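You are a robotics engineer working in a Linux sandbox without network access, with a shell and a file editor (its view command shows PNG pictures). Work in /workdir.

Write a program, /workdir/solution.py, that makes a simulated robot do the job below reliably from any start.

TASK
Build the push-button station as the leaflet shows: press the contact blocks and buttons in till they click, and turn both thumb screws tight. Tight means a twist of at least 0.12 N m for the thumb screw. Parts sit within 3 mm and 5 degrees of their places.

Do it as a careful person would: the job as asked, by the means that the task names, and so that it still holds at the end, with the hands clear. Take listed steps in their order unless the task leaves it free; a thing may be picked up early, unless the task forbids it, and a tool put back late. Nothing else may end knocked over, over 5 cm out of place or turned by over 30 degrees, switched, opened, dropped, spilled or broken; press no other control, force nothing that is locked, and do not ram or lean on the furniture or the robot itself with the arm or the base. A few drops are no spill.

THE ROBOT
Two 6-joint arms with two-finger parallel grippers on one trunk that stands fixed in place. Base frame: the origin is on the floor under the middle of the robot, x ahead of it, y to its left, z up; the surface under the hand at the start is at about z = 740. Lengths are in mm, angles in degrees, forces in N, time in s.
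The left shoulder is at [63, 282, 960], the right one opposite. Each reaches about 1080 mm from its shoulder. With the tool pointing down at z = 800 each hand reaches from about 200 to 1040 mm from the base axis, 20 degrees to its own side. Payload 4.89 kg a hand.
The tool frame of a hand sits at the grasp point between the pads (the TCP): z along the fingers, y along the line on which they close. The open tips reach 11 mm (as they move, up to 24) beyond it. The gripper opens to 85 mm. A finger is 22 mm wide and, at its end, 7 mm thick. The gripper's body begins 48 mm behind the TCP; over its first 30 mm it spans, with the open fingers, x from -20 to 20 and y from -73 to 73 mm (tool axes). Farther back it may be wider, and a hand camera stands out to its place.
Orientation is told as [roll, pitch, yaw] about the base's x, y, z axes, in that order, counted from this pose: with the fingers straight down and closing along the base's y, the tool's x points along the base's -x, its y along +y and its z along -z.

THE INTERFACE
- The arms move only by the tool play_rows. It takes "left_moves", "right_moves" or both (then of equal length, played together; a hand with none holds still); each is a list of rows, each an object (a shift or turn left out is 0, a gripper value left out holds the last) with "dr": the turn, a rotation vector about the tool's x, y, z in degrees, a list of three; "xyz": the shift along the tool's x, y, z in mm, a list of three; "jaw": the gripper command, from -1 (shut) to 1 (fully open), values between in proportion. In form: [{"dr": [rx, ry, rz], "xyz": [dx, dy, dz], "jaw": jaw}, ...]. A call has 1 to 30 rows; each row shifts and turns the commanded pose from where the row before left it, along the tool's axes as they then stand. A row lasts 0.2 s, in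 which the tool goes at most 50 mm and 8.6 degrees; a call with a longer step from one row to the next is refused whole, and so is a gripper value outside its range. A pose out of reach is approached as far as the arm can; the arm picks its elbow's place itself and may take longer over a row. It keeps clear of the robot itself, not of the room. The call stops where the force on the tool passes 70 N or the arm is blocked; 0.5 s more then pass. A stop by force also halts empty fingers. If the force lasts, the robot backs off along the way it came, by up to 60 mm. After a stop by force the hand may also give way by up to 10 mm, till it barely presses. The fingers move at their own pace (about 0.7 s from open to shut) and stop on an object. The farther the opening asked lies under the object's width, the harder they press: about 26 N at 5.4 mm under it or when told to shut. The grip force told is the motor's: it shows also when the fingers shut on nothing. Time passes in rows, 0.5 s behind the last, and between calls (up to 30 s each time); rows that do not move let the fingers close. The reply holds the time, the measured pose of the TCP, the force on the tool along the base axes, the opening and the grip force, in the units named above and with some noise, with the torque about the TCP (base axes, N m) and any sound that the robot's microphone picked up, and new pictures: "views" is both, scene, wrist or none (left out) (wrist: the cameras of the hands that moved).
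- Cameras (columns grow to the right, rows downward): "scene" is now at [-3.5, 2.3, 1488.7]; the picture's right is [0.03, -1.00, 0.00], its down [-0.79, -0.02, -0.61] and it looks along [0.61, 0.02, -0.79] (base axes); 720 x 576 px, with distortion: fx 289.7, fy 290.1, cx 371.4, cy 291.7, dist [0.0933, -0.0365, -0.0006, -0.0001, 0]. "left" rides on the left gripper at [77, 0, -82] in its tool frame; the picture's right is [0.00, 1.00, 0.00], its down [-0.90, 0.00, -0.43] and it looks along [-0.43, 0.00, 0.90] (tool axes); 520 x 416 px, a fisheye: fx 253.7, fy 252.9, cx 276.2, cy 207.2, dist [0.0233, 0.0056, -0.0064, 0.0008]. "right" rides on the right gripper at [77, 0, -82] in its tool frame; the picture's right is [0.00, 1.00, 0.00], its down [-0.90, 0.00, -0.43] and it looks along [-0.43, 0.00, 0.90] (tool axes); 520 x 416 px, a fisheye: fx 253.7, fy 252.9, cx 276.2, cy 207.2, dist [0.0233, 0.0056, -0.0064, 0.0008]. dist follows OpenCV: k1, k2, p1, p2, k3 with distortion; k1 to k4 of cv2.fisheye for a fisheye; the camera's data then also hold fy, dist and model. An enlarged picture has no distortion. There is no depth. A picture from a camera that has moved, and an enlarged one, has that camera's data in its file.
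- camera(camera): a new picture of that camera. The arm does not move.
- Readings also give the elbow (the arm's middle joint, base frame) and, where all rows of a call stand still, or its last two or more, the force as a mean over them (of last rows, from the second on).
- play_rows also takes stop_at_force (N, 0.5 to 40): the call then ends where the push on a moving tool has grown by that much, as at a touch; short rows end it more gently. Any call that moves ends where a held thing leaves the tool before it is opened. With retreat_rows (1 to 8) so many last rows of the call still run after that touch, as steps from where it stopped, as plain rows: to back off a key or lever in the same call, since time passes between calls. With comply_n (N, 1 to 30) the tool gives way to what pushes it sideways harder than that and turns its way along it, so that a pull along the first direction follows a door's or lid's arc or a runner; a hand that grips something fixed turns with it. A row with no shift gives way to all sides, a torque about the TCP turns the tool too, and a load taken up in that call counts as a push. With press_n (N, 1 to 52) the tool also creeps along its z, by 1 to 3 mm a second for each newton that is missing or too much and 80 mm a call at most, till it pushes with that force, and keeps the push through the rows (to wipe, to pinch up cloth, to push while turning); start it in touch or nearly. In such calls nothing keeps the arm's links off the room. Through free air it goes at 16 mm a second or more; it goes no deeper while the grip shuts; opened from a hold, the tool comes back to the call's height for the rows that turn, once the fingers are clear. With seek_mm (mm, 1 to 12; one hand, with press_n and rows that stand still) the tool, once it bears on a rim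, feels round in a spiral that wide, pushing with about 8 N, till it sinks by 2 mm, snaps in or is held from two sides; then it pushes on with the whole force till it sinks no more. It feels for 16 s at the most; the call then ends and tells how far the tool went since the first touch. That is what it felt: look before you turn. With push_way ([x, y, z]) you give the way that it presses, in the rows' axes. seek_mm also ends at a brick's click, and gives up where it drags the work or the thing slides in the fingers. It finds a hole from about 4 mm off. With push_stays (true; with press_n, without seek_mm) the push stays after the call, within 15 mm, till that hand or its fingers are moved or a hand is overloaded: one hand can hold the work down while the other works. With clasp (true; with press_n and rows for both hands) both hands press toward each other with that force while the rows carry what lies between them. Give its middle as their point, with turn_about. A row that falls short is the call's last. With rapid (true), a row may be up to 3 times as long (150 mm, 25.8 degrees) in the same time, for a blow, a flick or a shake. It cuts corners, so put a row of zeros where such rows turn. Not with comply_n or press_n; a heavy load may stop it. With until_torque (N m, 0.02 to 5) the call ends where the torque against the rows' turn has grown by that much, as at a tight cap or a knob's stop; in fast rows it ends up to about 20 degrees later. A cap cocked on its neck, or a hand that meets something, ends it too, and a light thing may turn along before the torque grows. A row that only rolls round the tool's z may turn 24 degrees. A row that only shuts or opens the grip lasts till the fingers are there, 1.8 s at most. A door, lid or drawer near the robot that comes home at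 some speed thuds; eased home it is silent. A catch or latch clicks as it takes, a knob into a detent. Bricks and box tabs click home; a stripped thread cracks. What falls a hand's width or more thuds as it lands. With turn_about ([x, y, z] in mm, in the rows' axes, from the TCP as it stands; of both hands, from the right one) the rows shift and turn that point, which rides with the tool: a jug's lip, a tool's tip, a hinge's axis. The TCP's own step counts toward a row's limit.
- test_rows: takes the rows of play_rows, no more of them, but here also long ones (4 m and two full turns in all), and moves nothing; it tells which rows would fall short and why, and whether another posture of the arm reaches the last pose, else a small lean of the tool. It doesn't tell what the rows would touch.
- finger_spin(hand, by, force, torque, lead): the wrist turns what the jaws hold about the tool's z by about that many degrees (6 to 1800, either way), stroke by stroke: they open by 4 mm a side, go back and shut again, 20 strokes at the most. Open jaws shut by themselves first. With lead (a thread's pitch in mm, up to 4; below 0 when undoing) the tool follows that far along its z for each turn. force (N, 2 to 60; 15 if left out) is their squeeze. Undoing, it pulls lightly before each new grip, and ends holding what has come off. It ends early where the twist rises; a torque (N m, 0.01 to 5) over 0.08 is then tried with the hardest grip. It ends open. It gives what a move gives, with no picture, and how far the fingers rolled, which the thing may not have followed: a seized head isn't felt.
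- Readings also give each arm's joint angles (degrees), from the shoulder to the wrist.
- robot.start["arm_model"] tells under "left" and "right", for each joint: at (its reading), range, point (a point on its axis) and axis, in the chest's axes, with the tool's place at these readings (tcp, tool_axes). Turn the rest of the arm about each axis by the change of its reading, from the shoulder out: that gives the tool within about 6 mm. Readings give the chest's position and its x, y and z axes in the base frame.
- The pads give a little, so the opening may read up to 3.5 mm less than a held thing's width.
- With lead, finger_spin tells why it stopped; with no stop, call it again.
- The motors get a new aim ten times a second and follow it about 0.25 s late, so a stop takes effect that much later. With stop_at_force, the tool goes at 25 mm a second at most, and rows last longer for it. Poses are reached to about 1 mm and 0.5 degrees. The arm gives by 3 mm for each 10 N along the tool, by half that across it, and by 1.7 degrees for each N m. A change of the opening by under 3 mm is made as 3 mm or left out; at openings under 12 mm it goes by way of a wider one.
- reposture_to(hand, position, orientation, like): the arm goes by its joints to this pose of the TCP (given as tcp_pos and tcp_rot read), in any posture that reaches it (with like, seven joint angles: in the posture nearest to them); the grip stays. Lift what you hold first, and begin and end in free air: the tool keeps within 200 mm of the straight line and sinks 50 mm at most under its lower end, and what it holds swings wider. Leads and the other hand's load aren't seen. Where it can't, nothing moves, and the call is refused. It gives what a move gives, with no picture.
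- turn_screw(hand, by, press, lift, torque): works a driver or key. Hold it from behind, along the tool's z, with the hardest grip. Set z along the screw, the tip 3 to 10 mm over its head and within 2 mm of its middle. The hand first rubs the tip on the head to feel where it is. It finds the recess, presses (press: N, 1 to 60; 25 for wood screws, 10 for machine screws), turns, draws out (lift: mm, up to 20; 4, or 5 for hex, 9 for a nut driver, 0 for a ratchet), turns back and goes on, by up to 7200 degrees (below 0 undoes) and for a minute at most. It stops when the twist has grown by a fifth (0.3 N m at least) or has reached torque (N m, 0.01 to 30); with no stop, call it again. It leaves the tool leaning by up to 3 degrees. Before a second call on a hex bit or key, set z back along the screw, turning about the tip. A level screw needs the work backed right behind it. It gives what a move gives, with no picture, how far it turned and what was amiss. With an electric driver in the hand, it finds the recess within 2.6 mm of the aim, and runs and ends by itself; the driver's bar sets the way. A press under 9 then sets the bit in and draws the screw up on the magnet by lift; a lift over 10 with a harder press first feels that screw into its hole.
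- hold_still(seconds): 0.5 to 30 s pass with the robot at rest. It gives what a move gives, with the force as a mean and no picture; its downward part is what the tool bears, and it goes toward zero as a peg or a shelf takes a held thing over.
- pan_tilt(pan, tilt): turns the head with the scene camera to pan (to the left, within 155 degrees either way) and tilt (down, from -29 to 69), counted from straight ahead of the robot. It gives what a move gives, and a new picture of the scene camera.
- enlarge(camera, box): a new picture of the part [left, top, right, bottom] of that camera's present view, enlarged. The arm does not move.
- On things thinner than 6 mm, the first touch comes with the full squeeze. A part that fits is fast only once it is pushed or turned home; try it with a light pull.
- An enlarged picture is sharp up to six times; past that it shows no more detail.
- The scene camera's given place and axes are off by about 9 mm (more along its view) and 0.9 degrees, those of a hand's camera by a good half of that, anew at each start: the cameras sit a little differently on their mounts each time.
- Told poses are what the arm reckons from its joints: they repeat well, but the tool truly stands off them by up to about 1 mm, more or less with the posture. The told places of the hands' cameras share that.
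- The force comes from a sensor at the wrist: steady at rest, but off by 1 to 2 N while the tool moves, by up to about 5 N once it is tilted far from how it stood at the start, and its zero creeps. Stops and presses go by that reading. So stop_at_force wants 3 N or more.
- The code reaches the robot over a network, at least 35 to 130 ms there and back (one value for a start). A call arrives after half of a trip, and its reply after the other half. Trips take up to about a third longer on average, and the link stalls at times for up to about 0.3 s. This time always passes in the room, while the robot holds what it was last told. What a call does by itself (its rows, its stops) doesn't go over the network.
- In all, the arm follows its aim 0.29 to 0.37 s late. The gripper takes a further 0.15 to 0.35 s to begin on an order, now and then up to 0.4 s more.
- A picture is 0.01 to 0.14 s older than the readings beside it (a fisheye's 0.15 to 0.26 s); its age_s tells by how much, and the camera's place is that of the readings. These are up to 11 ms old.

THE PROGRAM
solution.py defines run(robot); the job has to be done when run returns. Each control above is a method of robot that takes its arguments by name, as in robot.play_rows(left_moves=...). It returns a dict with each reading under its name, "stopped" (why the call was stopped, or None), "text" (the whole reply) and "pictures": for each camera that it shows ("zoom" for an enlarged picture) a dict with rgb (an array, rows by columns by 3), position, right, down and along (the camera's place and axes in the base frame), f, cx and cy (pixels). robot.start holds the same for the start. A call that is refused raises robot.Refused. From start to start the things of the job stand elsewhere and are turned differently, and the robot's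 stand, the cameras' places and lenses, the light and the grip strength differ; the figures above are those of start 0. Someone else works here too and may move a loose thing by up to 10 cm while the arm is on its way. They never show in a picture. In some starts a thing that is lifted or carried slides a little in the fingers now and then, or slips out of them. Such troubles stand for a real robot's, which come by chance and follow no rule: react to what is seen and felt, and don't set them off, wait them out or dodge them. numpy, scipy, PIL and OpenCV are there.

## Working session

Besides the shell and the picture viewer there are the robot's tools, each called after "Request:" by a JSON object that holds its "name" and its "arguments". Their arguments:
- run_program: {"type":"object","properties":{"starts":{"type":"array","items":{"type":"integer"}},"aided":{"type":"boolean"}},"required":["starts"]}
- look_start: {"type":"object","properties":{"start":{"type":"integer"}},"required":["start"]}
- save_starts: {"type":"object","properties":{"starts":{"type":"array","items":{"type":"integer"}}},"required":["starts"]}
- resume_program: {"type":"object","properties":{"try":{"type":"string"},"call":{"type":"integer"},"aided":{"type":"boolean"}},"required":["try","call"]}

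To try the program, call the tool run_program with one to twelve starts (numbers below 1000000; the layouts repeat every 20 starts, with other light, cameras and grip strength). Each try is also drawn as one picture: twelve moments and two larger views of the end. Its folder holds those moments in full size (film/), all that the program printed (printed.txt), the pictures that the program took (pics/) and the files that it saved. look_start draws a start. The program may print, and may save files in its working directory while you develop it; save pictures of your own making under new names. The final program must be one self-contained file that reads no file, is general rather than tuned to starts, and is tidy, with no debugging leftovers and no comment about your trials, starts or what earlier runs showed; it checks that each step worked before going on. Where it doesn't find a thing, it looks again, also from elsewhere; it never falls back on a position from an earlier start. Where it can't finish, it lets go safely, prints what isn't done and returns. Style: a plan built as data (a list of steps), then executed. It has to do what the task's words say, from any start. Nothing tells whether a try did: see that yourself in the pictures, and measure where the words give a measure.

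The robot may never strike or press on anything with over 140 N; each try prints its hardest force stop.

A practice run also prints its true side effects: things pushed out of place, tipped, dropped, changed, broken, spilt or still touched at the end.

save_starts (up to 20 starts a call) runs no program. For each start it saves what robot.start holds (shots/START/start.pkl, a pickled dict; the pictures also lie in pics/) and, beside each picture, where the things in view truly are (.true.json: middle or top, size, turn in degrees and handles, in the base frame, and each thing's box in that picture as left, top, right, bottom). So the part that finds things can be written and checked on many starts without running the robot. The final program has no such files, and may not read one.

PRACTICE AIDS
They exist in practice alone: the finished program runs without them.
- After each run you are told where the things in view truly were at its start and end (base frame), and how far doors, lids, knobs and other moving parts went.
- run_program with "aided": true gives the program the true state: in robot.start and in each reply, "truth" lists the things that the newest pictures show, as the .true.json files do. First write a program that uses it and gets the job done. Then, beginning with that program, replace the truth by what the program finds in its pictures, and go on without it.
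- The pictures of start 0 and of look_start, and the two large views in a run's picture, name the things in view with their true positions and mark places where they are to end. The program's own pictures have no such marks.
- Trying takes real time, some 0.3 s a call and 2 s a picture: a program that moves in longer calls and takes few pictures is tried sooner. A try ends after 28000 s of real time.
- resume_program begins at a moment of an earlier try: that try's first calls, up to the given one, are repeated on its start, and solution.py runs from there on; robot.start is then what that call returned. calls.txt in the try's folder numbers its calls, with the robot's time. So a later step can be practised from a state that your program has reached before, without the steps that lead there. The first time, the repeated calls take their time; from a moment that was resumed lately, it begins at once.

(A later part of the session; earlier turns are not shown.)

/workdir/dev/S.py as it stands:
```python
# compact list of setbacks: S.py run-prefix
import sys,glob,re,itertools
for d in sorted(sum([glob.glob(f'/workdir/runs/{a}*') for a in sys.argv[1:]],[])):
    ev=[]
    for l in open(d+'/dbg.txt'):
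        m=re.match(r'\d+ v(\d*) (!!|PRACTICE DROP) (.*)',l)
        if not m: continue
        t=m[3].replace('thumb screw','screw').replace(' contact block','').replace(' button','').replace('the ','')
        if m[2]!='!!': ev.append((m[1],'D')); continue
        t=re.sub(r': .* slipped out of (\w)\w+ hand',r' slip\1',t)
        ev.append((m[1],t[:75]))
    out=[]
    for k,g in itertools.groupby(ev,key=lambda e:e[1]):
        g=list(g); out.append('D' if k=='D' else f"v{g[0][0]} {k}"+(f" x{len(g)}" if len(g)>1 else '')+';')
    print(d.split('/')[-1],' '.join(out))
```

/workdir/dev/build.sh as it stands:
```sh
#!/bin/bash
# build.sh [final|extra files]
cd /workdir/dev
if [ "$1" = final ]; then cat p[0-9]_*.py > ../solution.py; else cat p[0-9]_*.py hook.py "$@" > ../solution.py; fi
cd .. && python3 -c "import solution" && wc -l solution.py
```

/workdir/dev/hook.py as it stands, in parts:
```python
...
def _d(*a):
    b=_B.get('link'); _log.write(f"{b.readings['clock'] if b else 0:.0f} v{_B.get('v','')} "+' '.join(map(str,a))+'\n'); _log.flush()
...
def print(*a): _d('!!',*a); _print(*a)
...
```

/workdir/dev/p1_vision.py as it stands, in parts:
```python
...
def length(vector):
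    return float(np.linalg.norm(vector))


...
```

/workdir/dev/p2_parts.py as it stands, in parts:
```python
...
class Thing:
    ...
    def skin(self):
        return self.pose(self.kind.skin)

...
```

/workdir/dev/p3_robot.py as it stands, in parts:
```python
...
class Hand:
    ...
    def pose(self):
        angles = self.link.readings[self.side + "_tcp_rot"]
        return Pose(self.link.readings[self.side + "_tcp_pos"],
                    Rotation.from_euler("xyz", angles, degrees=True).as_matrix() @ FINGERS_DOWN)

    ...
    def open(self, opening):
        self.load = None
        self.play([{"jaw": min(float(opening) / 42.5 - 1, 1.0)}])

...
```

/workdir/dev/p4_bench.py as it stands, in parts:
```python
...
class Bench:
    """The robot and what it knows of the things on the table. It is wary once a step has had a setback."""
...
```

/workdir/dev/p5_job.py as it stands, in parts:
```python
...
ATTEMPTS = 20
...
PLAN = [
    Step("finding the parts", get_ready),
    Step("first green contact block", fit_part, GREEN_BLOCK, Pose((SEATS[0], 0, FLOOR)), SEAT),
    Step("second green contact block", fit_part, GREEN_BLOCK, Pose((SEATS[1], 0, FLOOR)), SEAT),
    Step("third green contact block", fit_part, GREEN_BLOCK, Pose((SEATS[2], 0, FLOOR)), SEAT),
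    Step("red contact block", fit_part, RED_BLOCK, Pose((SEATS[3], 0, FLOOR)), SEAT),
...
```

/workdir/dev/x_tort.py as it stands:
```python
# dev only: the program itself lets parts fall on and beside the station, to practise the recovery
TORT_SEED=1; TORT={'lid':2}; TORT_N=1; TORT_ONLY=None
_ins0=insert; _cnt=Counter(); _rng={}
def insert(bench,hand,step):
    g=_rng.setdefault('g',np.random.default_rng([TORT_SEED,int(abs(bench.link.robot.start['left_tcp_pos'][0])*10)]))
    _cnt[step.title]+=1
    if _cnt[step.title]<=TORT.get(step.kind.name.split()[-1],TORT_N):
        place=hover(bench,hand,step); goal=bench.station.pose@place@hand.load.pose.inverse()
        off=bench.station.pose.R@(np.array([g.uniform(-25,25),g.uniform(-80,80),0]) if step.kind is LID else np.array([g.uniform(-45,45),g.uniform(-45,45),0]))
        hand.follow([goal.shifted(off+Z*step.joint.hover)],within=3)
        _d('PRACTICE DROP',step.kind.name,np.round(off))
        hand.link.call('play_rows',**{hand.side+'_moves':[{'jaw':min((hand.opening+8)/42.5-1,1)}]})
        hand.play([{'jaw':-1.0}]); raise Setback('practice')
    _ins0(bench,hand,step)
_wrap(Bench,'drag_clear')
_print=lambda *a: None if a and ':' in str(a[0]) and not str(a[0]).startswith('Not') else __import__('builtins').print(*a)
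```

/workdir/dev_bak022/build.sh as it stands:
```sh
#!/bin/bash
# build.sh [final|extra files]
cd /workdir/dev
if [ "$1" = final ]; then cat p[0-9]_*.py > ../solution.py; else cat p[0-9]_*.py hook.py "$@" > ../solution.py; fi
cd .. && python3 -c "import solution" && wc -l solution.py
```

```bash
cd /workdir; (F=1 timeout 560 python3 dev/t6.py '022_*' '023_start[123]' '023_start8' '023_start9' '023_start1[016]' > /tmp/o1 2>&1 & N=8 timeout 560 python3 dev/t6.py '024_*' > /tmp/o2 2>&1; wait); sed 's/{.*}//' /tmp/o1 /tmp/o2 | cut -c1-170
```

```text
022_start0 0 0 []  clutter 416 7s
022_start12 0 0 ['FALSE lid [678.  16. 753.] s0.71', 'FALSE mushroom button [ 516. -231.  776.] s0.94']  clutter 2504 7s
022_start13 0 0 []  clutter 2676 8s
022_start14 0 0 []  clutter 2932 8s
022_start18 0 0 []  clutter 240 7s
022_start19 0 0 []  clutter 1476 7s
022_start4 0 0 []  clutter 3020 7s
022_start5 0 0 []  clutter 400 6s
022_start6 0 0 []  clutter 396 6s
022_start7 0 0 []  clutter 1984 7s
023_start1 0 0 []  clutter 1844 7s
023_start10 0 0 []  clutter 148 6s
023_start11 0 0 []  clutter 1760 6s
023_start16 0 0 []  clutter 1844 6s
023_start2 0 0 []  clutter 1512 7s
023_start3 0 0 []  clutter 0 6s
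023_start8 0 0 []  clutter 256 6s
023_start9 0 0 []  clutter 3260 7s
024_start1 28 0 ["MISS ['lid']"]  clutter 1588 8s
024_start10 11 0 ['TILT lid 90 vs 24 s0.59']  clutter 272 7s
024_start10 46 0 ['FALSE lid [362.  -2. 753.] s0.80']  clutter 248 6s
024_start12 0 0 ['FALSE lid [678.  16. 753.] s0.70', 'FALSE mushroom button [ 516. -231.  776.] s0.94']  clutter 2500 7s
024_start12 11 0 ['TILT lid 180 vs 38 s0.61', 'FALSE green button [541. 161. 745.] s1.00']  clutter 3292 7s
024_start18 11 0 ["MISS ['lid']"]  clutter 128 4s
024_start3 19 0 ['TILT lid 180 vs 24 s0.74']  clutter 0 7s
024_start3 27 0 ['FALSE lid [622. -63. 753.] s0.74']  clutter 0 6s
024_start6 11 0 ['TILT lid 180 vs 32 s0.59']  clutter 136 7s
024_start6 19 0 ["MISS ['blue button']", 'FALSE lid [ 664. -377.  753.] s0.74', 'FALSE green block [516. 273. 747.] s0.88', 'FALSE green block [685.  78. 747.] s0.87', 'F
024_start6 24 0 ["MISS ['blue button']", 'FALSE lid [ 664. -377.  753.] s0.74', 'FALSE green block [516. 272. 747.] s0.88', 'FALSE green block [685.  78. 747.] s0.87', 'F
024_start6 29 0 ["MISS ['blue button']", 'FALSE lid [ 664. -377.  753.] s0.75', 'FALSE green block [516. 272. 747.] s0.88', 'FALSE green block [685.  78. 747.] s0.86', 'F
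024_start6 34 0 ["MISS ['blue button']", 'FALSE lid [ 664. -377.  753.] s0.75', 'FALSE green block [516. 273. 747.] s0.88', 'FALSE green block [685.  78. 747.] s0.87', 'F
024_start6 39 0 ["MISS ['blue button']", 'FALSE lid [ 664. -377.  753.] s0.75', 'FALSE green block [516. 272. 747.] s0.88', 'FALSE green block [685.  78. 747.] s0.87', 'F
024_start8 11 0 ['FALSE lid [467.  55. 753.] s0.46']  clutter 196 6s
024_start8 44 0 ['FALSE lid [446.  98. 753.] s0.55']  clutter 200 6s
```

```bash
cd /workdir; cat > dev/mk_tort.py <<'E'
# mk_tort.py SEED A:0,1 B:2,3 ...  -> x_var.py (choice of practice plan by start)
import sys,pickle
M={}
for a in sys.argv[2:]:
    v,ss=a.split(':')
    for s in ss.split(','):
        st=pickle.load(open(f'/workdir/shots/{s}/start.pkl','rb')); M[tuple(st['left_tcp_pos'][:2])+tuple(st['right_tcp_pos'][:2])]=v
open('/workdir/dev/x_var.py','w').write(f'''
TORT_SEED={sys.argv[1]}; _M={M!r}
_parts=[s.kind for s in PLAN if s.kind]; ATTEMPTS=12
_bi2=Bench.__init__
def _b2(self,robot,parts): _bi2(self,robot,_parts)
Bench.__init__=_b2
_run2=run
def run(robot):
    global TORT
    key=np.array(list(robot.start['left_tcp_pos'][:2])+list(robot.start['right_tcp_pos'][:2])); v=_M[min(_M,key=lambda k:length(key-k))]
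    keep,TORT=dict(A=([1,2,3,4],dict(block=2)),B=([5],dict(lid=3)),C=([5,6,7],dict(lid=0,screw=2)),D=([5,8,9,10,11],dict(lid=0,button=2)))[v]
    PLAN[:]=[PLAN[k] for k in [0]+keep+[12]]; _d('VARIANT',v); _run2(robot)
''')
print(','.join(s for a in sys.argv[2:] for s in a.split(':')[1].split(',')))
E
python3 dev/mk_tort.py 2 A:0,5,7 B:1,3,6 C:2,9,13 D:4,11,14; dev/build.sh x_tort.py x_var.py; cat >> dev/hook.py <<'E'
_fit0=Bench.add_to_station
def _fit1(self,kind,place):
    _fit0(self,kind,place); T=_B.get('truth') or []; c=(self.station.pose@place)((kind.skin.min(axis=0)+kind.skin.max(axis=0))/2)
    if T: u=min(T,key=lambda u:length(np.array(u['centre'])-c)); _d('FITTED',kind.name,u['name'],np.round(u['centre']-c,1).tolist(),'tilt',u['tilt'])
Bench.add_to_station=_fit1
E
dev/build.sh x_tort.py x_var.py
```

```text
0,5,7,1,3,6,2,9,13,4,11,14
1764 solution.py
1769 solution.py
```

Request:
{"name": "run_program", "arguments": {"starts": [0,5,7,1,3,6,2,9,13,4,11,14], "aided": true}}

```text
start 0: the program ran to its end; ended at 1954 s after 784 calls; force stops 0; side effects: none; picture: runs/025_start0/film.png
truly, at the start (base frame, mm): station base middle [569.0, 43.0, 762.0], turned 98.0 degrees; station lid middle [722.0, -23.0, 753.0], turned 63.0 degrees; contact block middle [398.0, 67.0, 747.0], turned 76.0 degrees; push button middle [483.0, 2.0, 756.0], turned 165.0 degrees; contact block middle [390.0, 140.0, 747.0], turned 94.0 degrees; push button middle [593.0, -217.0, 756.0], turned -136.0 degrees; contact block middle [532.0, 277.0, 747.0], turned -151.0 degrees; push button middle [699.0, -268.0, 756.0], turned 133.0 degrees; contact block middle [444.0, 257.0, 747.0], turned 6.0 degrees; mushroom button middle [450.0, -248.0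, 762.0], turned -17.0 degrees; thumb screw middle [769.0, 222.0, 759.0], turned 100.0 degrees; thumb screw middle [777.0, 173.0, 759.0], turned 100.0 degrees; screw stand middle [773.0, 198.0, 750.0], turned -80.0 degrees; stick box middle [440.0, -525.0, 754.0], turned -90.0 degrees
truly, at the end (base frame, mm): station base middle [560.0, 47.0, 762.0], turned 103.0 degrees; station lid middle [722.0, -23.0, 753.0], turned 63.0 degrees; contact block middle [544.0, 92.0, 754.0], turned -78.0 degrees; push button middle [483.0, 2.0, 756.0], turned 165.0 degrees; contact block middle [524.0, -187.0, 747.0], turned -30.0 degrees; push button middle [593.0, -217.0, 756.0], turned -136.0 degrees; contact block middle [572.0, -6.0, 758.0], turned 103.0 degrees; push button middle [699.0, -268.0, 756.0], turned 133.0 degrees; contact block middle [444.0, 257.0, 747.0], turned 6.0 degrees; mushroom button middle [450.0, -248.0, 762.0], turned -17.0 degrees; thumb screw middle [769.0, 222.0, 759.0], turned 100.0 degrees; thumb screw middle [777.0, 173.0, 759.0], turned 100.0 degrees
Not done: second green contact block, third green contact block, red contact block

start 5: the program ran to its end; ended at 1177 s after 444 calls; force stops 0; side effects: none; picture: runs/025_start5/film.png
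truly, at the start (base frame, mm): station base middle [458.0, 19.0, 762.0], turned -88.0 degrees; station lid middle [584.0, 50.0, 753.0], turned -112.0 degrees; contact block middle [371.0, 144.0, 747.0], turned -65.0 degrees; push button middle [490.0, -276.0, 756.0], turned 74.0 degrees; contact block middle [623.0, 258.0, 747.0], turned 31.0 degrees; push button middle [384.0, -432.0, 756.0], turned 136.0 degrees; contact block middle [355.0, 74.0, 747.0], turned 83.0 degrees; push button middle [380.0, 8.0, 756.0], turned -43.0 degrees; contact block middle [343.0, 316.0, 747.0], turned 63.0 degrees; mushroom button middle [406.0, -142.0, 762.0], turned -1.0 degrees; thumb screw middle [510.0, 305.0, 759.0], turned 114.0 degrees; thumb screw middle [531.0, 260.0, 759.0], turned 114.0 degrees; leaflet middle [787.0, 100.0, 873.0], turned -91.0 degrees; shipping label middle [563.0, -580.0, 815.0], turned -90.0 degrees; label feeder middle [601.0, -580.0, 777.0], turned -90.0 degrees; screw stand middle [521.0, 283.0, 750.0], turned -66.0 degrees
truly, at the end (base frame, mm): station base middle [615.0, -81.0, 762.0], turned -90.0 degrees; station lid middle [674.0, 1.0, 753.0], turned -90.0 degrees; contact block middle [622.0, -87.0, 764.0], turned 88.0 degrees; push button middle [490.0, -276.0, 756.0], turned 74.0 degrees; contact block middle [623.0, 258.0, 747.0], turned 31.0 degrees; push button middle [384.0, -432.0, 756.0], turned 136.0 degrees; contact block middle [573.0, -220.0, 747.0], turned -145.0 degrees; push button middle [380.0, 8.0, 756.0], turned -43.0 degrees; contact block middle [343.0, 316.0, 747.0], turned 63.0 degrees; mushroom button middle [406.0, -142.0, 762.0], turned -1.0 degrees; thumb screw middle [510.0, 305.0, 759.0], turned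 114.0 degrees; thumb screw middle [531.0, 260.0, 759.0], turned 114.0 degrees
Not done: first green contact block, second green contact block, third green contact block, red contact block

start 7: the program ran to its end; ended at 2491 s after 1126 calls; force stops 0; side effects: none; picture: runs/025_start7/film.png
truly, at the start (base frame, mm): station base middle [430.0, 265.0, 762.0], turned -107.0 degrees; station lid middle [621.0, 68.0, 753.0], turned -85.0 degrees; contact block middle [703.0, 316.0, 747.0], turned 73.0 degrees; push button middle [534.0, -379.0, 756.0], turned 22.0 degrees; contact block middle [619.0, 285.0, 747.0], turned 82.0 degrees; push button middle [419.0, -51.0, 756.0], turned -8.0 degrees; contact block middle [296.0, 44.0, 747.0], turned 131.0 degrees; push button middle [303.0, 177.0, 756.0], turned 52.0 degrees; contact block middle [318.0, 237.0, 747.0], turned 94.0 degrees; mushroom button middle [456.0, -132.0, 762.0], turned -128.0 degrees; thumb screw middle [555.0, 338.0, 759.0], turned 86.0 degrees; thumb screw middle [552.0, 288.0, 759.0], turned 86.0 degrees; screw stand middle [554.0, 313.0, 750.0], turned -94.0 degrees; leaflet middle [800.0, -1.0, 873.0], turned -90.0 degrees; shipping label middle [563.0, -530.0, 815.0], turned -90.0 degrees; label feeder middle [601.0, -530.0, 777.0], turned -90.0 degrees
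truly, at the end (base frame, mm): station base middle [426.0, 256.0, 762.0], turned -108.0 degrees; station lid middle [621.0, 68.0, 753.0], turned -85.0 degrees; contact block middle [416.0, 228.0, 758.0], turned 72.0 degrees; push button middle [534.0, -379.0, 756.0], turned 22.0 degrees; contact block middle [443.0, 307.0, 758.0], turned 71.0 degrees; push button middle [419.0, -51.0, 756.0], turned -8.0 degrees; contact block middle [430.0, 268.0, 758.0], turned 72.0 degrees; push button middle [303.0, 177.0, 756.0], turned 52.0 degrees; contact block middle [401.0, 194.0, 757.0], turned -95.0 degrees; mushroom button middle [456.0, -132.0, 762.0], turned -128.0 degrees; thumb screw middle [555.0, 338.0, 759.0], turned 86.0 degrees; thumb screw middle [552.0, 288.0, 759.0], turned 86.0 degrees
Not done: red contact block

start 1: the program ran to its end; ended at 1109 s after 448 calls; force stops 0; side effects: none; picture: runs/025_start1/film.png
truly, at the start (base frame, mm): station base middle [478.0, 136.0, 762.0], turned -160.0 degrees; station lid middle [641.0, -153.0, 753.0], turned -117.0 degrees; contact block middle [489.0, -52.0, 747.0], turned -70.0 degrees; push button middle [409.0, -199.0, 756.0], turned 112.0 degrees; contact block middle [602.0, 319.0, 747.0], turned 107.0 degrees; push button middle [403.0, -106.0, 756.0], turned 141.0 degrees; contact block middle [479.0, 267.0, 747.0], turned 2.0 degrees; push button middle [554.0, 21.0, 756.0], turned -174.0 degrees; contact block middle [435.0, 317.0, 747.0], turned -99.0 degrees; mushroom button middle [503.0, -115.0, 762.0], turned -72.0 degrees; thumb screw middle [713.0, 219.0, 759.0], turned 68.0 degrees; thumb screw middle [694.0, 172.0, 759.0], turned 68.0 degrees; screw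 stand middle [703.0, 196.0, 750.0], turned -112.0 degrees; leaflet middle [864.0, -47.0, 873.0], turned -92.0 degrees; shipping label middle [613.0, -530.0, 815.0], turned -90.0 degrees; label feeder middle [651.0, -530.0, 777.0], turned -90.0 degrees
truly, at the end (base frame, mm): station base middle [476.0, 139.0, 762.0], turned -161.0 degrees; station lid middle [468.0, 136.0, 775.0], turned -161.0 degrees; contact block middle [489.0, -52.0, 747.0], turned -70.0 degrees; push button middle [409.0, -199.0, 756.0], turned 112.0 degrees; contact block middle [602.0, 319.0, 747.0], turned 107.0 degrees; push button middle [403.0, -106.0, 756.0], turned 141.0 degrees; contact block middle [479.0, 267.0, 747.0], turned 2.0 degrees; push button middle [586.0, -74.0, 757.0], turned 163.0 degrees; contact block middle [435.0, 317.0, 747.0], turned -99.0 degrees; mushroom button middle [503.0, -115.0, 762.0], turned -72.0 degrees; thumb screw middle [713.0, 219.0, 759.0], turned 68.0 degrees; thumb screw middle [694.0, 172.0, 759.0], turned 68.0 degrees
The station is built.

start 3: the program ran to its end; ended at 663 s after 248 calls; force stops 0; side effects: none; picture: runs/025_start3/film.png
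truly, at the start (base frame, mm): station base middle [601.0, -58.0, 762.0], turned -174.0 degrees; station lid middle [642.0, -261.0, 753.0], turned 164.0 degrees; contact block middle [482.0, 332.0, 747.0], turned -107.0 degrees; push button middle [417.0, -201.0, 756.0], turned -40.0 degrees; contact block middle [661.0, 173.0, 747.0], turned 52.0 degrees; push button middle [418.0, -106.0, 756.0], turned 174.0 degrees; contact block middle [482.0, 116.0, 747.0], turned -173.0 degrees; push button middle [431.0, -52.0, 756.0], turned 83.0 degrees; contact block middle [735.0, 93.0, 747.0], turned -104.0 degrees; mushroom button middle [395.0, -394.0, 762.0], turned 27.0 degrees; thumb screw middle [644.0, 95.0, 759.0], turned 119.0 degrees; thumb screw middle [668.0, 51.0, 759.0], turned 119.0 degrees; screw stand middle [656.0, 73.0, 750.0], turned -61.0 degrees; leaflet middle [910.0, -26.0, 873.0], turned -88.0 degrees; shipping label middle [663.0, -630.0, 815.0], turned -90.0 degrees; stick box middle [440.0, -575.0, 754.0], turned -90.0 degrees
truly, at the end (base frame, mm): station base middle [601.0, -59.0, 762.0], turned -174.0 degrees; station lid middle [592.0, -59.0, 775.0], turned -174.0 degrees; contact block middle [478.0, 333.0, 747.0], turned -40.0 degrees; push button middle [417.0, -201.0, 756.0], turned -40.0 degrees; contact block middle [660.0, 188.0, 747.0], turned -25.0 degrees; push button middle [418.0, -106.0, 756.0], turned 174.0 degrees; contact block middle [482.0, 116.0, 747.0], turned 101.0 degrees; push button middle [431.0, -52.0, 756.0], turned 83.0 degrees; contact block middle [735.0, 93.0, 747.0], turned -104.0 degrees; mushroom button middle [395.0, -394.0, 762.0], turned 27.0 degrees; thumb screw middle [644.0, 105.0, 759.0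], turned 142.0 degrees; thumb screw middle [682.0, 75.0, 759.0], turned 149.0 degrees
The station is built.

start 6: the program ran to its end; ended at 668 s after 267 calls; force stops 0; side effects: none; picture: runs/025_start6/film.png
truly, at the start (base frame, mm): station base middle [708.0, -278.0, 762.0], turned 174.0 degrees; station lid middle [701.0, -93.0, 753.0], turned 83.0 degrees; contact block middle [548.0, 12.0, 747.0], turned 73.0 degrees; push button middle [465.0, -146.0, 756.0], turned -95.0 degrees; contact block middle [513.0, 271.0, 747.0], turned 109.0 degrees; push button middle [658.0, -366.0, 756.0], turned -116.0 degrees; contact block middle [686.0, 79.0, 747.0], turned 61.0 degrees; push button middle [584.0, -88.0, 756.0], turned -96.0 degrees; contact block middle [590.0, 304.0, 747.0], turned -13.0 degrees; mushroom button middle [544.0, -425.0, 762.0], turned 109.0 degrees; thumb screw middle [724.0, 216.0, 759.0], turned 91.0 degrees; thumb screw middle [724.0, 166.0, 759.0], turned 91.0 degrees; stick box middle [490.0, -525.0, 754.0], turned -90.0 degrees; sensor box middle [490.0, -618.0, 758.0], turned -90.0 degrees; wrist camera middle [603.0, -570.0, 758.0], turned -86.0 degrees; shipping label middle [713.0, -580.0, 815.0], turned -90.0 degrees
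truly, at the end (base frame, mm): station base middle [708.0, -278.0, 762.0], turned 174.0 degrees; station lid middle [700.0, -277.0, 775.0], turned 175.0 degrees; contact block middle [548.0, 12.0, 747.0], turned 73.0 degrees; push button middle [465.0, -146.0, 756.0], turned -95.0 degrees; contact block middle [513.0, 271.0, 747.0], turned 109.0 degrees; push button middle [653.0, -470.0, 756.0], turned -147.0 degrees; contact block middle [685.0, 80.0, 747.0], turned 147.0 degrees; push button middle [584.0, -88.0, 756.0], turned -96.0 degrees; contact block middle [590.0, 304.0, 747.0], turned -13.0 degrees; mushroom button middle [544.0, -425.0, 762.0], turned 109.0 degrees; thumb screw middle [724.0, 216.0, 759.0], turned 91.0 degrees; thumb screw middle [724.0, 166.0, 759.0], turned 91.0 degrees
The station is built.

start 2: the program ran to its end; ended at 2587 s after 1386 calls; force stops 0; side effects: none; picture: runs/025_start2/film.png
truly, at the start (base frame, mm): station base middle [525.0, 35.0, 762.0], turned -91.0 degrees; station lid middle [400.0, -60.0, 753.0], turned 115.0 degrees; contact block middle [646.0, 74.0, 747.0], turned -105.0 degrees; push button middle [612.0, -20.0, 756.0], turned 147.0 degrees; contact block middle [540.0, 389.0, 747.0], turned -59.0 degrees; push button middle [491.0, -336.0, 756.0], turned 139.0 degrees; contact block middle [622.0, 150.0, 747.0], turned -65.0 degrees; push button middle [523.0, -258.0, 756.0], turned 81.0 degrees; contact block middle [528.0, 246.0, 747.0], turned -27.0 degrees; mushroom button middle [344.0, -311.0, 762.0], turned -146.0 degrees; thumb screw middle [655.0, 334.0, 759.0], turned 58.0 degrees; thumb screw middle [629.0, 291.0, 759.0], turned 58.0 degrees; screw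 stand middle [642.0, 313.0, 750.0], turned -122.0 degrees; shipping label middle [613.0, -530.0, 815.0], turned -90.0 degrees; leaflet middle [843.0, -2.0, 873.0], turned -84.0 degrees; label feeder middle [651.0, -530.0, 777.0], turned -90.0 degrees
truly, at the end (base frame, mm): station base middle [525.0, 35.0, 762.0], turned -91.0 degrees; station lid middle [525.0, 26.0, 775.0], turned -90.0 degrees; contact block middle [646.0, 74.0, 747.0], turned -105.0 degrees; push button middle [612.0, -20.0, 756.0], turned 147.0 degrees; contact block middle [540.0, 389.0, 747.0], turned -59.0 degrees; push button middle [491.0, -336.0, 756.0], turned 139.0 degrees; contact block middle [622.0, 150.0, 747.0], turned -65.0 degrees; push button middle [523.0, -258.0, 756.0], turned 81.0 degrees; contact block middle [528.0, 246.0, 747.0], turned -27.0 degrees; mushroom button middle [344.0, -311.0, 762.0], turned -146.0 degrees; thumb screw middle [655.0, 334.0, 759.0], turned 59.0 degrees; thumb screw middle [677.0, -153.0, 755.0], turned 56.0 degrees
Not done: first thumb screw, second thumb screw

start 9: the program ran to its end; ended at 1052 s after 532 calls; force stops 0; side effects: none; picture: runs/025_start9/film.png
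truly, at the start (base frame, mm): station base middle [437.0, -8.0, 762.0], turned -80.0 degrees; station lid middle [629.0, 99.0, 753.0], turned 78.0 degrees; contact block middle [533.0, 185.0, 747.0], turned -56.0 degrees; push button middle [525.0, -16.0, 756.0], turned 131.0 degrees; contact block middle [541.0, 54.0, 747.0], turned 95.0 degrees; push button middle [621.0, -98.0, 756.0], turned -50.0 degrees; contact block middle [468.0, 296.0, 747.0], turned -161.0 degrees; push button middle [365.0, -302.0, 756.0], turned -111.0 degrees; contact block middle [391.0, 269.0, 747.0], turned 90.0 degrees; mushroom button middle [433.0, -209.0, 762.0], turned 147.0 degrees; thumb screw middle [525.0, 317.0, 759.0], turned 93.0 degrees; thumb screw middle [527.0, 267.0, 759.0], turned 93.0 degrees; leaflet middle [840.0, 171.0, 873.0], turned -98.0 degrees; shipping label middle [613.0, -480.0, 815.0], turned -90.0 degrees; screw stand middle [526.0, 292.0, 750.0], turned -87.0 degrees; label feeder middle [651.0, -480.0, 777.0], turned -90.0 degrees
truly, at the end (base frame, mm): station base middle [437.0, -8.0, 762.0], turned -80.0 degrees; station lid middle [439.0, -16.0, 775.0], turned -79.0 degrees; contact block middle [533.0, 185.0, 747.0], turned -56.0 degrees; push button middle [525.0, -16.0, 756.0], turned 131.0 degrees; contact block middle [541.0, 54.0, 747.0], turned 95.0 degrees; push button middle [621.0, -98.0, 756.0], turned -50.0 degrees; contact block middle [468.0, 296.0, 747.0], turned -161.0 degrees; push button middle [365.0, -302.0, 756.0], turned -111.0 degrees; contact block middle [391.0, 269.0, 747.0], turned 90.0 degrees; mushroom button middle [433.0, -209.0, 762.0], turned 147.0 degrees; thumb screw middle [525.0, 317.0, 759.0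], turned 93.0 degrees; thumb screw middle [687.0, 74.0, 755.0], turned -64.0 degrees
Not done: first thumb screw, second thumb screw

start 13: the program ran to its end; ended at 2245 s after 1138 calls; force stops 0; side effects: none; picture: runs/025_start13/film.png
truly, at the start (base frame, mm): station base middle [599.0, 39.0, 762.0], turned 77.0 degrees; station lid middle [721.0, 131.0, 753.0], turned -83.0 degrees; contact block middle [736.0, 341.0, 747.0], turned 127.0 degrees; push button middle [732.0, -69.0, 756.0], turned 166.0 degrees; contact block middle [394.0, 422.0, 747.0], turned -9.0 degrees; push button middle [485.0, -152.0, 756.0], turned -7.0 degrees; contact block middle [537.0, 223.0, 747.0], turned 173.0 degrees; push button middle [653.0, -172.0, 756.0], turned 2.0 degrees; contact block middle [529.0, 338.0, 747.0], turned -9.0 degrees; mushroom button middle [520.0, -301.0, 762.0], turned -125.0 degrees; thumb screw middle [631.0, 350.0, 759.0], turned 84.0 degrees; thumb screw middle [626.0, 301.0, 759.0], turned 84.0 degrees; screw stand middle [629.0, 325.0, 750.0], turned -96.0 degrees; shipping label middle [663.0, -480.0, 815.0], turned -90.0 degrees; wrist camera middle [553.0, -470.0, 758.0], turned -86.0 degrees; stick box middle [440.0, -425.0, 754.0], turned -90.0 degrees
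truly, at the end (base frame, mm): station base middle [598.0, 39.0, 762.0], turned 76.0 degrees; station lid middle [600.0, 47.0, 775.0], turned 76.0 degrees; contact block middle [736.0, 341.0, 747.0], turned 127.0 degrees; push button middle [732.0, -69.0, 756.0], turned 166.0 degrees; contact block middle [394.0, 422.0, 747.0], turned -9.0 degrees; push button middle [485.0, -152.0, 756.0], turned -7.0 degrees; contact block middle [537.0, 223.0, 747.0], turned 173.0 degrees; push button middle [653.0, -172.0, 756.0], turned 2.0 degrees; contact block middle [529.0, 338.0, 747.0], turned -9.0 degrees; mushroom button middle [520.0, -301.0, 762.0], turned -125.0 degrees; thumb screw middle [575.0, -52.0, 787.0], turned 43.0 degrees; thumb screw middle [561.0, -170.0, 755.0], turned -132.0 degrees
Not done: second thumb screw

start 4: the program ran to its end; ended at 2157 s after 1018 calls; force stops 0; side effects: pb head step on the floor; picture: runs/025_start4/film.png
truly, at the start (base frame, mm): station base middle [582.0, 70.0, 762.0], turned -92.0 degrees; station lid middle [742.0, 202.0, 753.0], turned -86.0 degrees; contact block middle [672.0, -9.0, 747.0], turned -91.0 degrees; push button middle [540.0, -203.0, 756.0], turned 111.0 degrees; contact block middle [501.0, 337.0, 747.0], turned -37.0 degrees; push button middle [499.0, 26.0, 756.0], turned -150.0 degrees; contact block middle [399.0, 238.0, 747.0], turned 37.0 degrees; push button middle [671.0, -248.0, 756.0], turned 82.0 degrees; contact block middle [664.0, 308.0, 747.0], turned -87.0 degrees; mushroom button middle [550.0, -141.0, 762.0], turned -98.0 degrees; thumb screw middle [604.0, 295.0, 759.0], turned 74.0 degrees; thumb screw middle [590.0, 247.0, 759.0], turned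 74.0 degrees; screw stand middle [597.0, 271.0, 750.0], turned -106.0 degrees; stick box middle [440.0, -425.0, 754.0], turned -90.0 degrees; shipping label middle [663.0, -480.0, 815.0], turned -90.0 degrees; wrist camera middle [553.0, -470.0, 758.0], turned -86.0 degrees
truly, at the end (base frame, mm): station base middle [582.0, 70.0, 762.0], turned -92.0 degrees; station lid middle [582.0, 62.0, 775.0], turned -92.0 degrees; contact block middle [672.0, -9.0, 747.0], turned -91.0 degrees; push button middle [584.0, 125.0, 791.0], turned -65.0 degrees; contact block middle [501.0, 337.0, 747.0], turned -37.0 degrees; push button middle [251.0, -66.0, 15.0], turned -118.0 degrees; contact block middle [399.0, 238.0, 747.0], turned 37.0 degrees; push button middle [671.0, -248.0, 756.0], turned 82.0 degrees; contact block middle [664.0, 308.0, 747.0], turned -87.0 degrees; mushroom button middle [550.0, -141.0, 762.0], turned -98.0 degrees; thumb screw middle [604.0, 295.0, 759.0], turned 74.0 degrees; thumb screw middle [590.0, 247.0, 759.0], turned 74.0 degrees
truly, parts that move: shipping carton left top flap turns from 90 (shut) to 0 (open) degrees: 0 at the start, 0 to 0 on the way, 0 at the end; shipping carton left bottom flap turns from 90 (shut) to 0 (open) degrees: 0 at the start, 0 to 0 on the way, 0 at the end
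Not done: blue button, white button, mushroom button

start 11: the program ran to its end; ended at 1959 s after 904 calls; force stops 0; side effects: pb head step on the floor; picture: runs/025_start11/film.png
truly, at the start (base frame, mm): station base middle [448.0, 86.0, 762.0], turned -85.0 degrees; station lid middle [656.0, -83.0, 753.0], turned -72.0 degrees; contact block middle [506.0, 265.0, 747.0], turned -168.0 degrees; push button middle [543.0, -70.0, 756.0], turned 147.0 degrees; contact block middle [602.0, 91.0, 747.0], turned -86.0 degrees; push button middle [392.0, -132.0, 756.0], turned -43.0 degrees; contact block middle [450.0, 335.0, 747.0], turned -97.0 degrees; push button middle [394.0, -372.0, 756.0], turned 120.0 degrees; contact block middle [648.0, 245.0, 747.0], turned -94.0 degrees; mushroom button middle [409.0, -264.0, 762.0], turned -121.0 degrees; thumb screw middle [638.0, 350.0, 759.0], turned 114.0 degrees; thumb screw middle [659.0, 304.0, 759.0], turned 114.0 degrees; screw stand middle [648.0, 327.0, 750.0], turned -66.0 degrees; shipping label middle [663.0, -530.0, 815.0], turned -90.0 degrees; stick box middle [440.0, -475.0, 754.0], turned -90.0 degrees; wrist camera middle [553.0, -520.0, 758.0], turned -86.0 degrees
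truly, at the end (base frame, mm): station base middle [448.0, 86.0, 762.0], turned -85.0 degrees; station lid middle [449.0, 77.0, 775.0], turned -85.0 degrees; contact block middle [506.0, 265.0, 747.0], turned -168.0 degrees; push button middle [444.0, 140.0, 791.0], turned 35.0 degrees; contact block middle [604.0, 92.0, 747.0], turned -140.0 degrees; push button middle [336.0, 69.0, 16.0], turned 26.0 degrees; contact block middle [450.0, 335.0, 747.0], turned -97.0 degrees; push button middle [394.0, -372.0, 756.0], turned 120.0 degrees; contact block middle [648.0, 245.0, 747.0], turned -94.0 degrees; mushroom button middle [409.0, -264.0, 762.0], turned -121.0 degrees; thumb screw middle [638.0, 350.0, 759.0], turned 114.0 degrees; thumb screw middle [659.0, 304.0, 759.0], turned 114.0 degrees
Not done: blue button, white button, mushroom button

start 14: the program ran to its end; ended at 2283 s after 1141 calls; force stops 0; side effects: none; picture: runs/025_start14/film.png
truly, at the start (base frame, mm): station base middle [507.0, 60.0, 762.0], turned -102.0 degrees; station lid middle [636.0, 46.0, 753.0], turned -90.0 degrees; contact block middle [480.0, 285.0, 747.0], turned -64.0 degrees; push button middle [381.0, -158.0, 756.0], turned -76.0 degrees; contact block middle [339.0, 442.0, 747.0], turned 172.0 degrees; push button middle [549.0, -141.0, 756.0], turned -127.0 degrees; contact block middle [465.0, 348.0, 747.0], turned 63.0 degrees; push button middle [376.0, 19.0, 756.0], turned 13.0 degrees; contact block middle [311.0, 208.0, 747.0], turned 163.0 degrees; mushroom button middle [397.0, -267.0, 762.0], turned -32.0 degrees; thumb screw middle [632.0, 360.0, 759.0], turned 104.0 degrees; thumb screw middle [644.0, 312.0, 759.0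], turned 104.0 degrees; screw stand middle [638.0, 336.0, 750.0], turned -76.0 degrees; shipping label middle [563.0, -480.0, 815.0], turned -90.0 degrees; label feeder middle [601.0, -480.0, 777.0], turned -90.0 degrees; leaflet middle [795.0, 47.0, 873.0], turned -95.0 degrees
truly, at the end (base frame, mm): station base middle [507.0, 60.0, 762.0], turned -102.0 degrees; station lid middle [505.0, 51.0, 775.0], turned -102.0 degrees; contact block middle [480.0, 285.0, 747.0], turned -64.0 degrees; push button middle [518.0, 113.0, 791.0], turned -1.0 degrees; contact block middle [339.0, 442.0, 747.0], turned 172.0 degrees; push button middle [509.0, 72.0, 791.0], turned -91.0 degrees; contact block middle [465.0, 348.0, 747.0], turned 63.0 degrees; push button middle [501.0, 30.0, 791.0], turned 176.0 degrees; contact block middle [311.0, 208.0, 747.0], turned 163.0 degrees; mushroom button middle [492.0, -11.0, 796.0], turned 51.0 degrees; thumb screw middle [632.0, 360.0, 759.0], turned 104.0 degrees; thumb screw middle [644.0, 312.0, 759.0], turned 104.0 degrees
The station is built.
```

```bash
cd /workdir && ls && ls runs | tail -30 && python3 dev/S.py 025 | cut -c1-220 | head -150
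```

```text
dbg.txt
dev
dev_bak021
dev_bak022
pics
runs
shots
show_truth.py
solution.py
start0
023_start11
023_start16
023_start18
023_start19
023_start2
023_start3
023_start6
023_start7
023_start8
023_start9
024_start1
024_start10
024_start12
024_start18
024_start19
024_start3
024_start6
024_start8
025_start0
025_start1
025_start11
025_start13
025_start14
025_start2
025_start3
025_start4
025_start5
025_start6
025_start7
025_start9
025_start0 v10 first green: fingers met 0 mm instead of green block; D v19 first green slipr; v28 first green: fingers met 1 mm instead of green block; v29 first green: fingers met 0 mm instead of green block; v30 first 
025_start1 D v10 lid slipr; v28 lid: lid has been moved; D v36 lid slipr; v49 lid: lid has been moved x5; D v94 lid slipr; v104 The station is built.;
025_start11 D v15 green slipr; D v24 green slipl; D v37 blue slipr; v89 blue: blue is nowhere to be seen x3; v200 blue: blue is lost x8; v249 Not done: blue, white, mushroom;
025_start13 D v15 first screw slipl; v39 first screw: screw could not be got into right hold; v56 first screw: screw is not where it was seen; D v69 first screw slipl; v93 second screw: screw could not be got into right 
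025_start14 D v15 green slipr; D v23 green slipl; D v36 blue slipr; D v44 blue slipr; D v57 white slipl; D v66 white slipl; D v84 mushroom slipr; D v93 mushroom slipl; v117 mushroom: mushroom could not be got into right 
025_start2 D v15 first screw slipl; v39 first screw: screw could not be got into right hold x11; v279 Not done: first screw, second screw;
025_start3 D v10 lid slipr; D v18 lid slipr; D v41 lid slipl; v51 The station is built.;
025_start4 v10 lid: lid has been moved; D v23 green slipr; D v32 green slipr; D v50 blue slipl; D v64 blue slipl; v116 blue: blue is nowhere to be seen x3; v227 blue: blue is lost x7; v269 Not done: blue, white, mushroom
025_start5 D v11 first green slipr; v19 first green: green block has been moved; D v33 first green slipr; v41 first green: green block has been moved; v49 first green: fingers met 35 mm instead of green block; v57 first 
025_start6 D v10 lid slipr; D v28 lid slipr; D v36 lid slipr; v45 lid: there was no room for fingers round lid; v55 The station is built.;
025_start7 D v11 first green slipr; D v25 first green slipr; D v39 second green slipr; D v47 second green slipl; D v66 third green slipr; D v75 third green slipr; v85 third green: green block did not go in x3; D v106 red
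025_start9 D v15 first screw slipl; v39 first screw: screw could not be got into right hold x2; v70 first screw: screw is not where it was seen x9; v126 Not done: first screw, second screw;
```

```bash
cd /workdir; wc -l dev/p*.py; cat dev/build.sh
```

```text
  370 dev/p1_vision.py
  369 dev/p2_parts.py
  272 dev/p3_robot.py
  367 dev/p4_bench.py
  272 dev/p5_job.py
 1650 total
#!/bin/bash
# build.sh [final|extra files]
cd /workdir/dev
if [ "$1" = final ]; then cat p[0-9]_*.py > ../solution.py; else cat p[0-9]_*.py hook.py "$@" > ../solution.py; fi
cd .. && python3 -c "import solution" && wc -l solution.py
```

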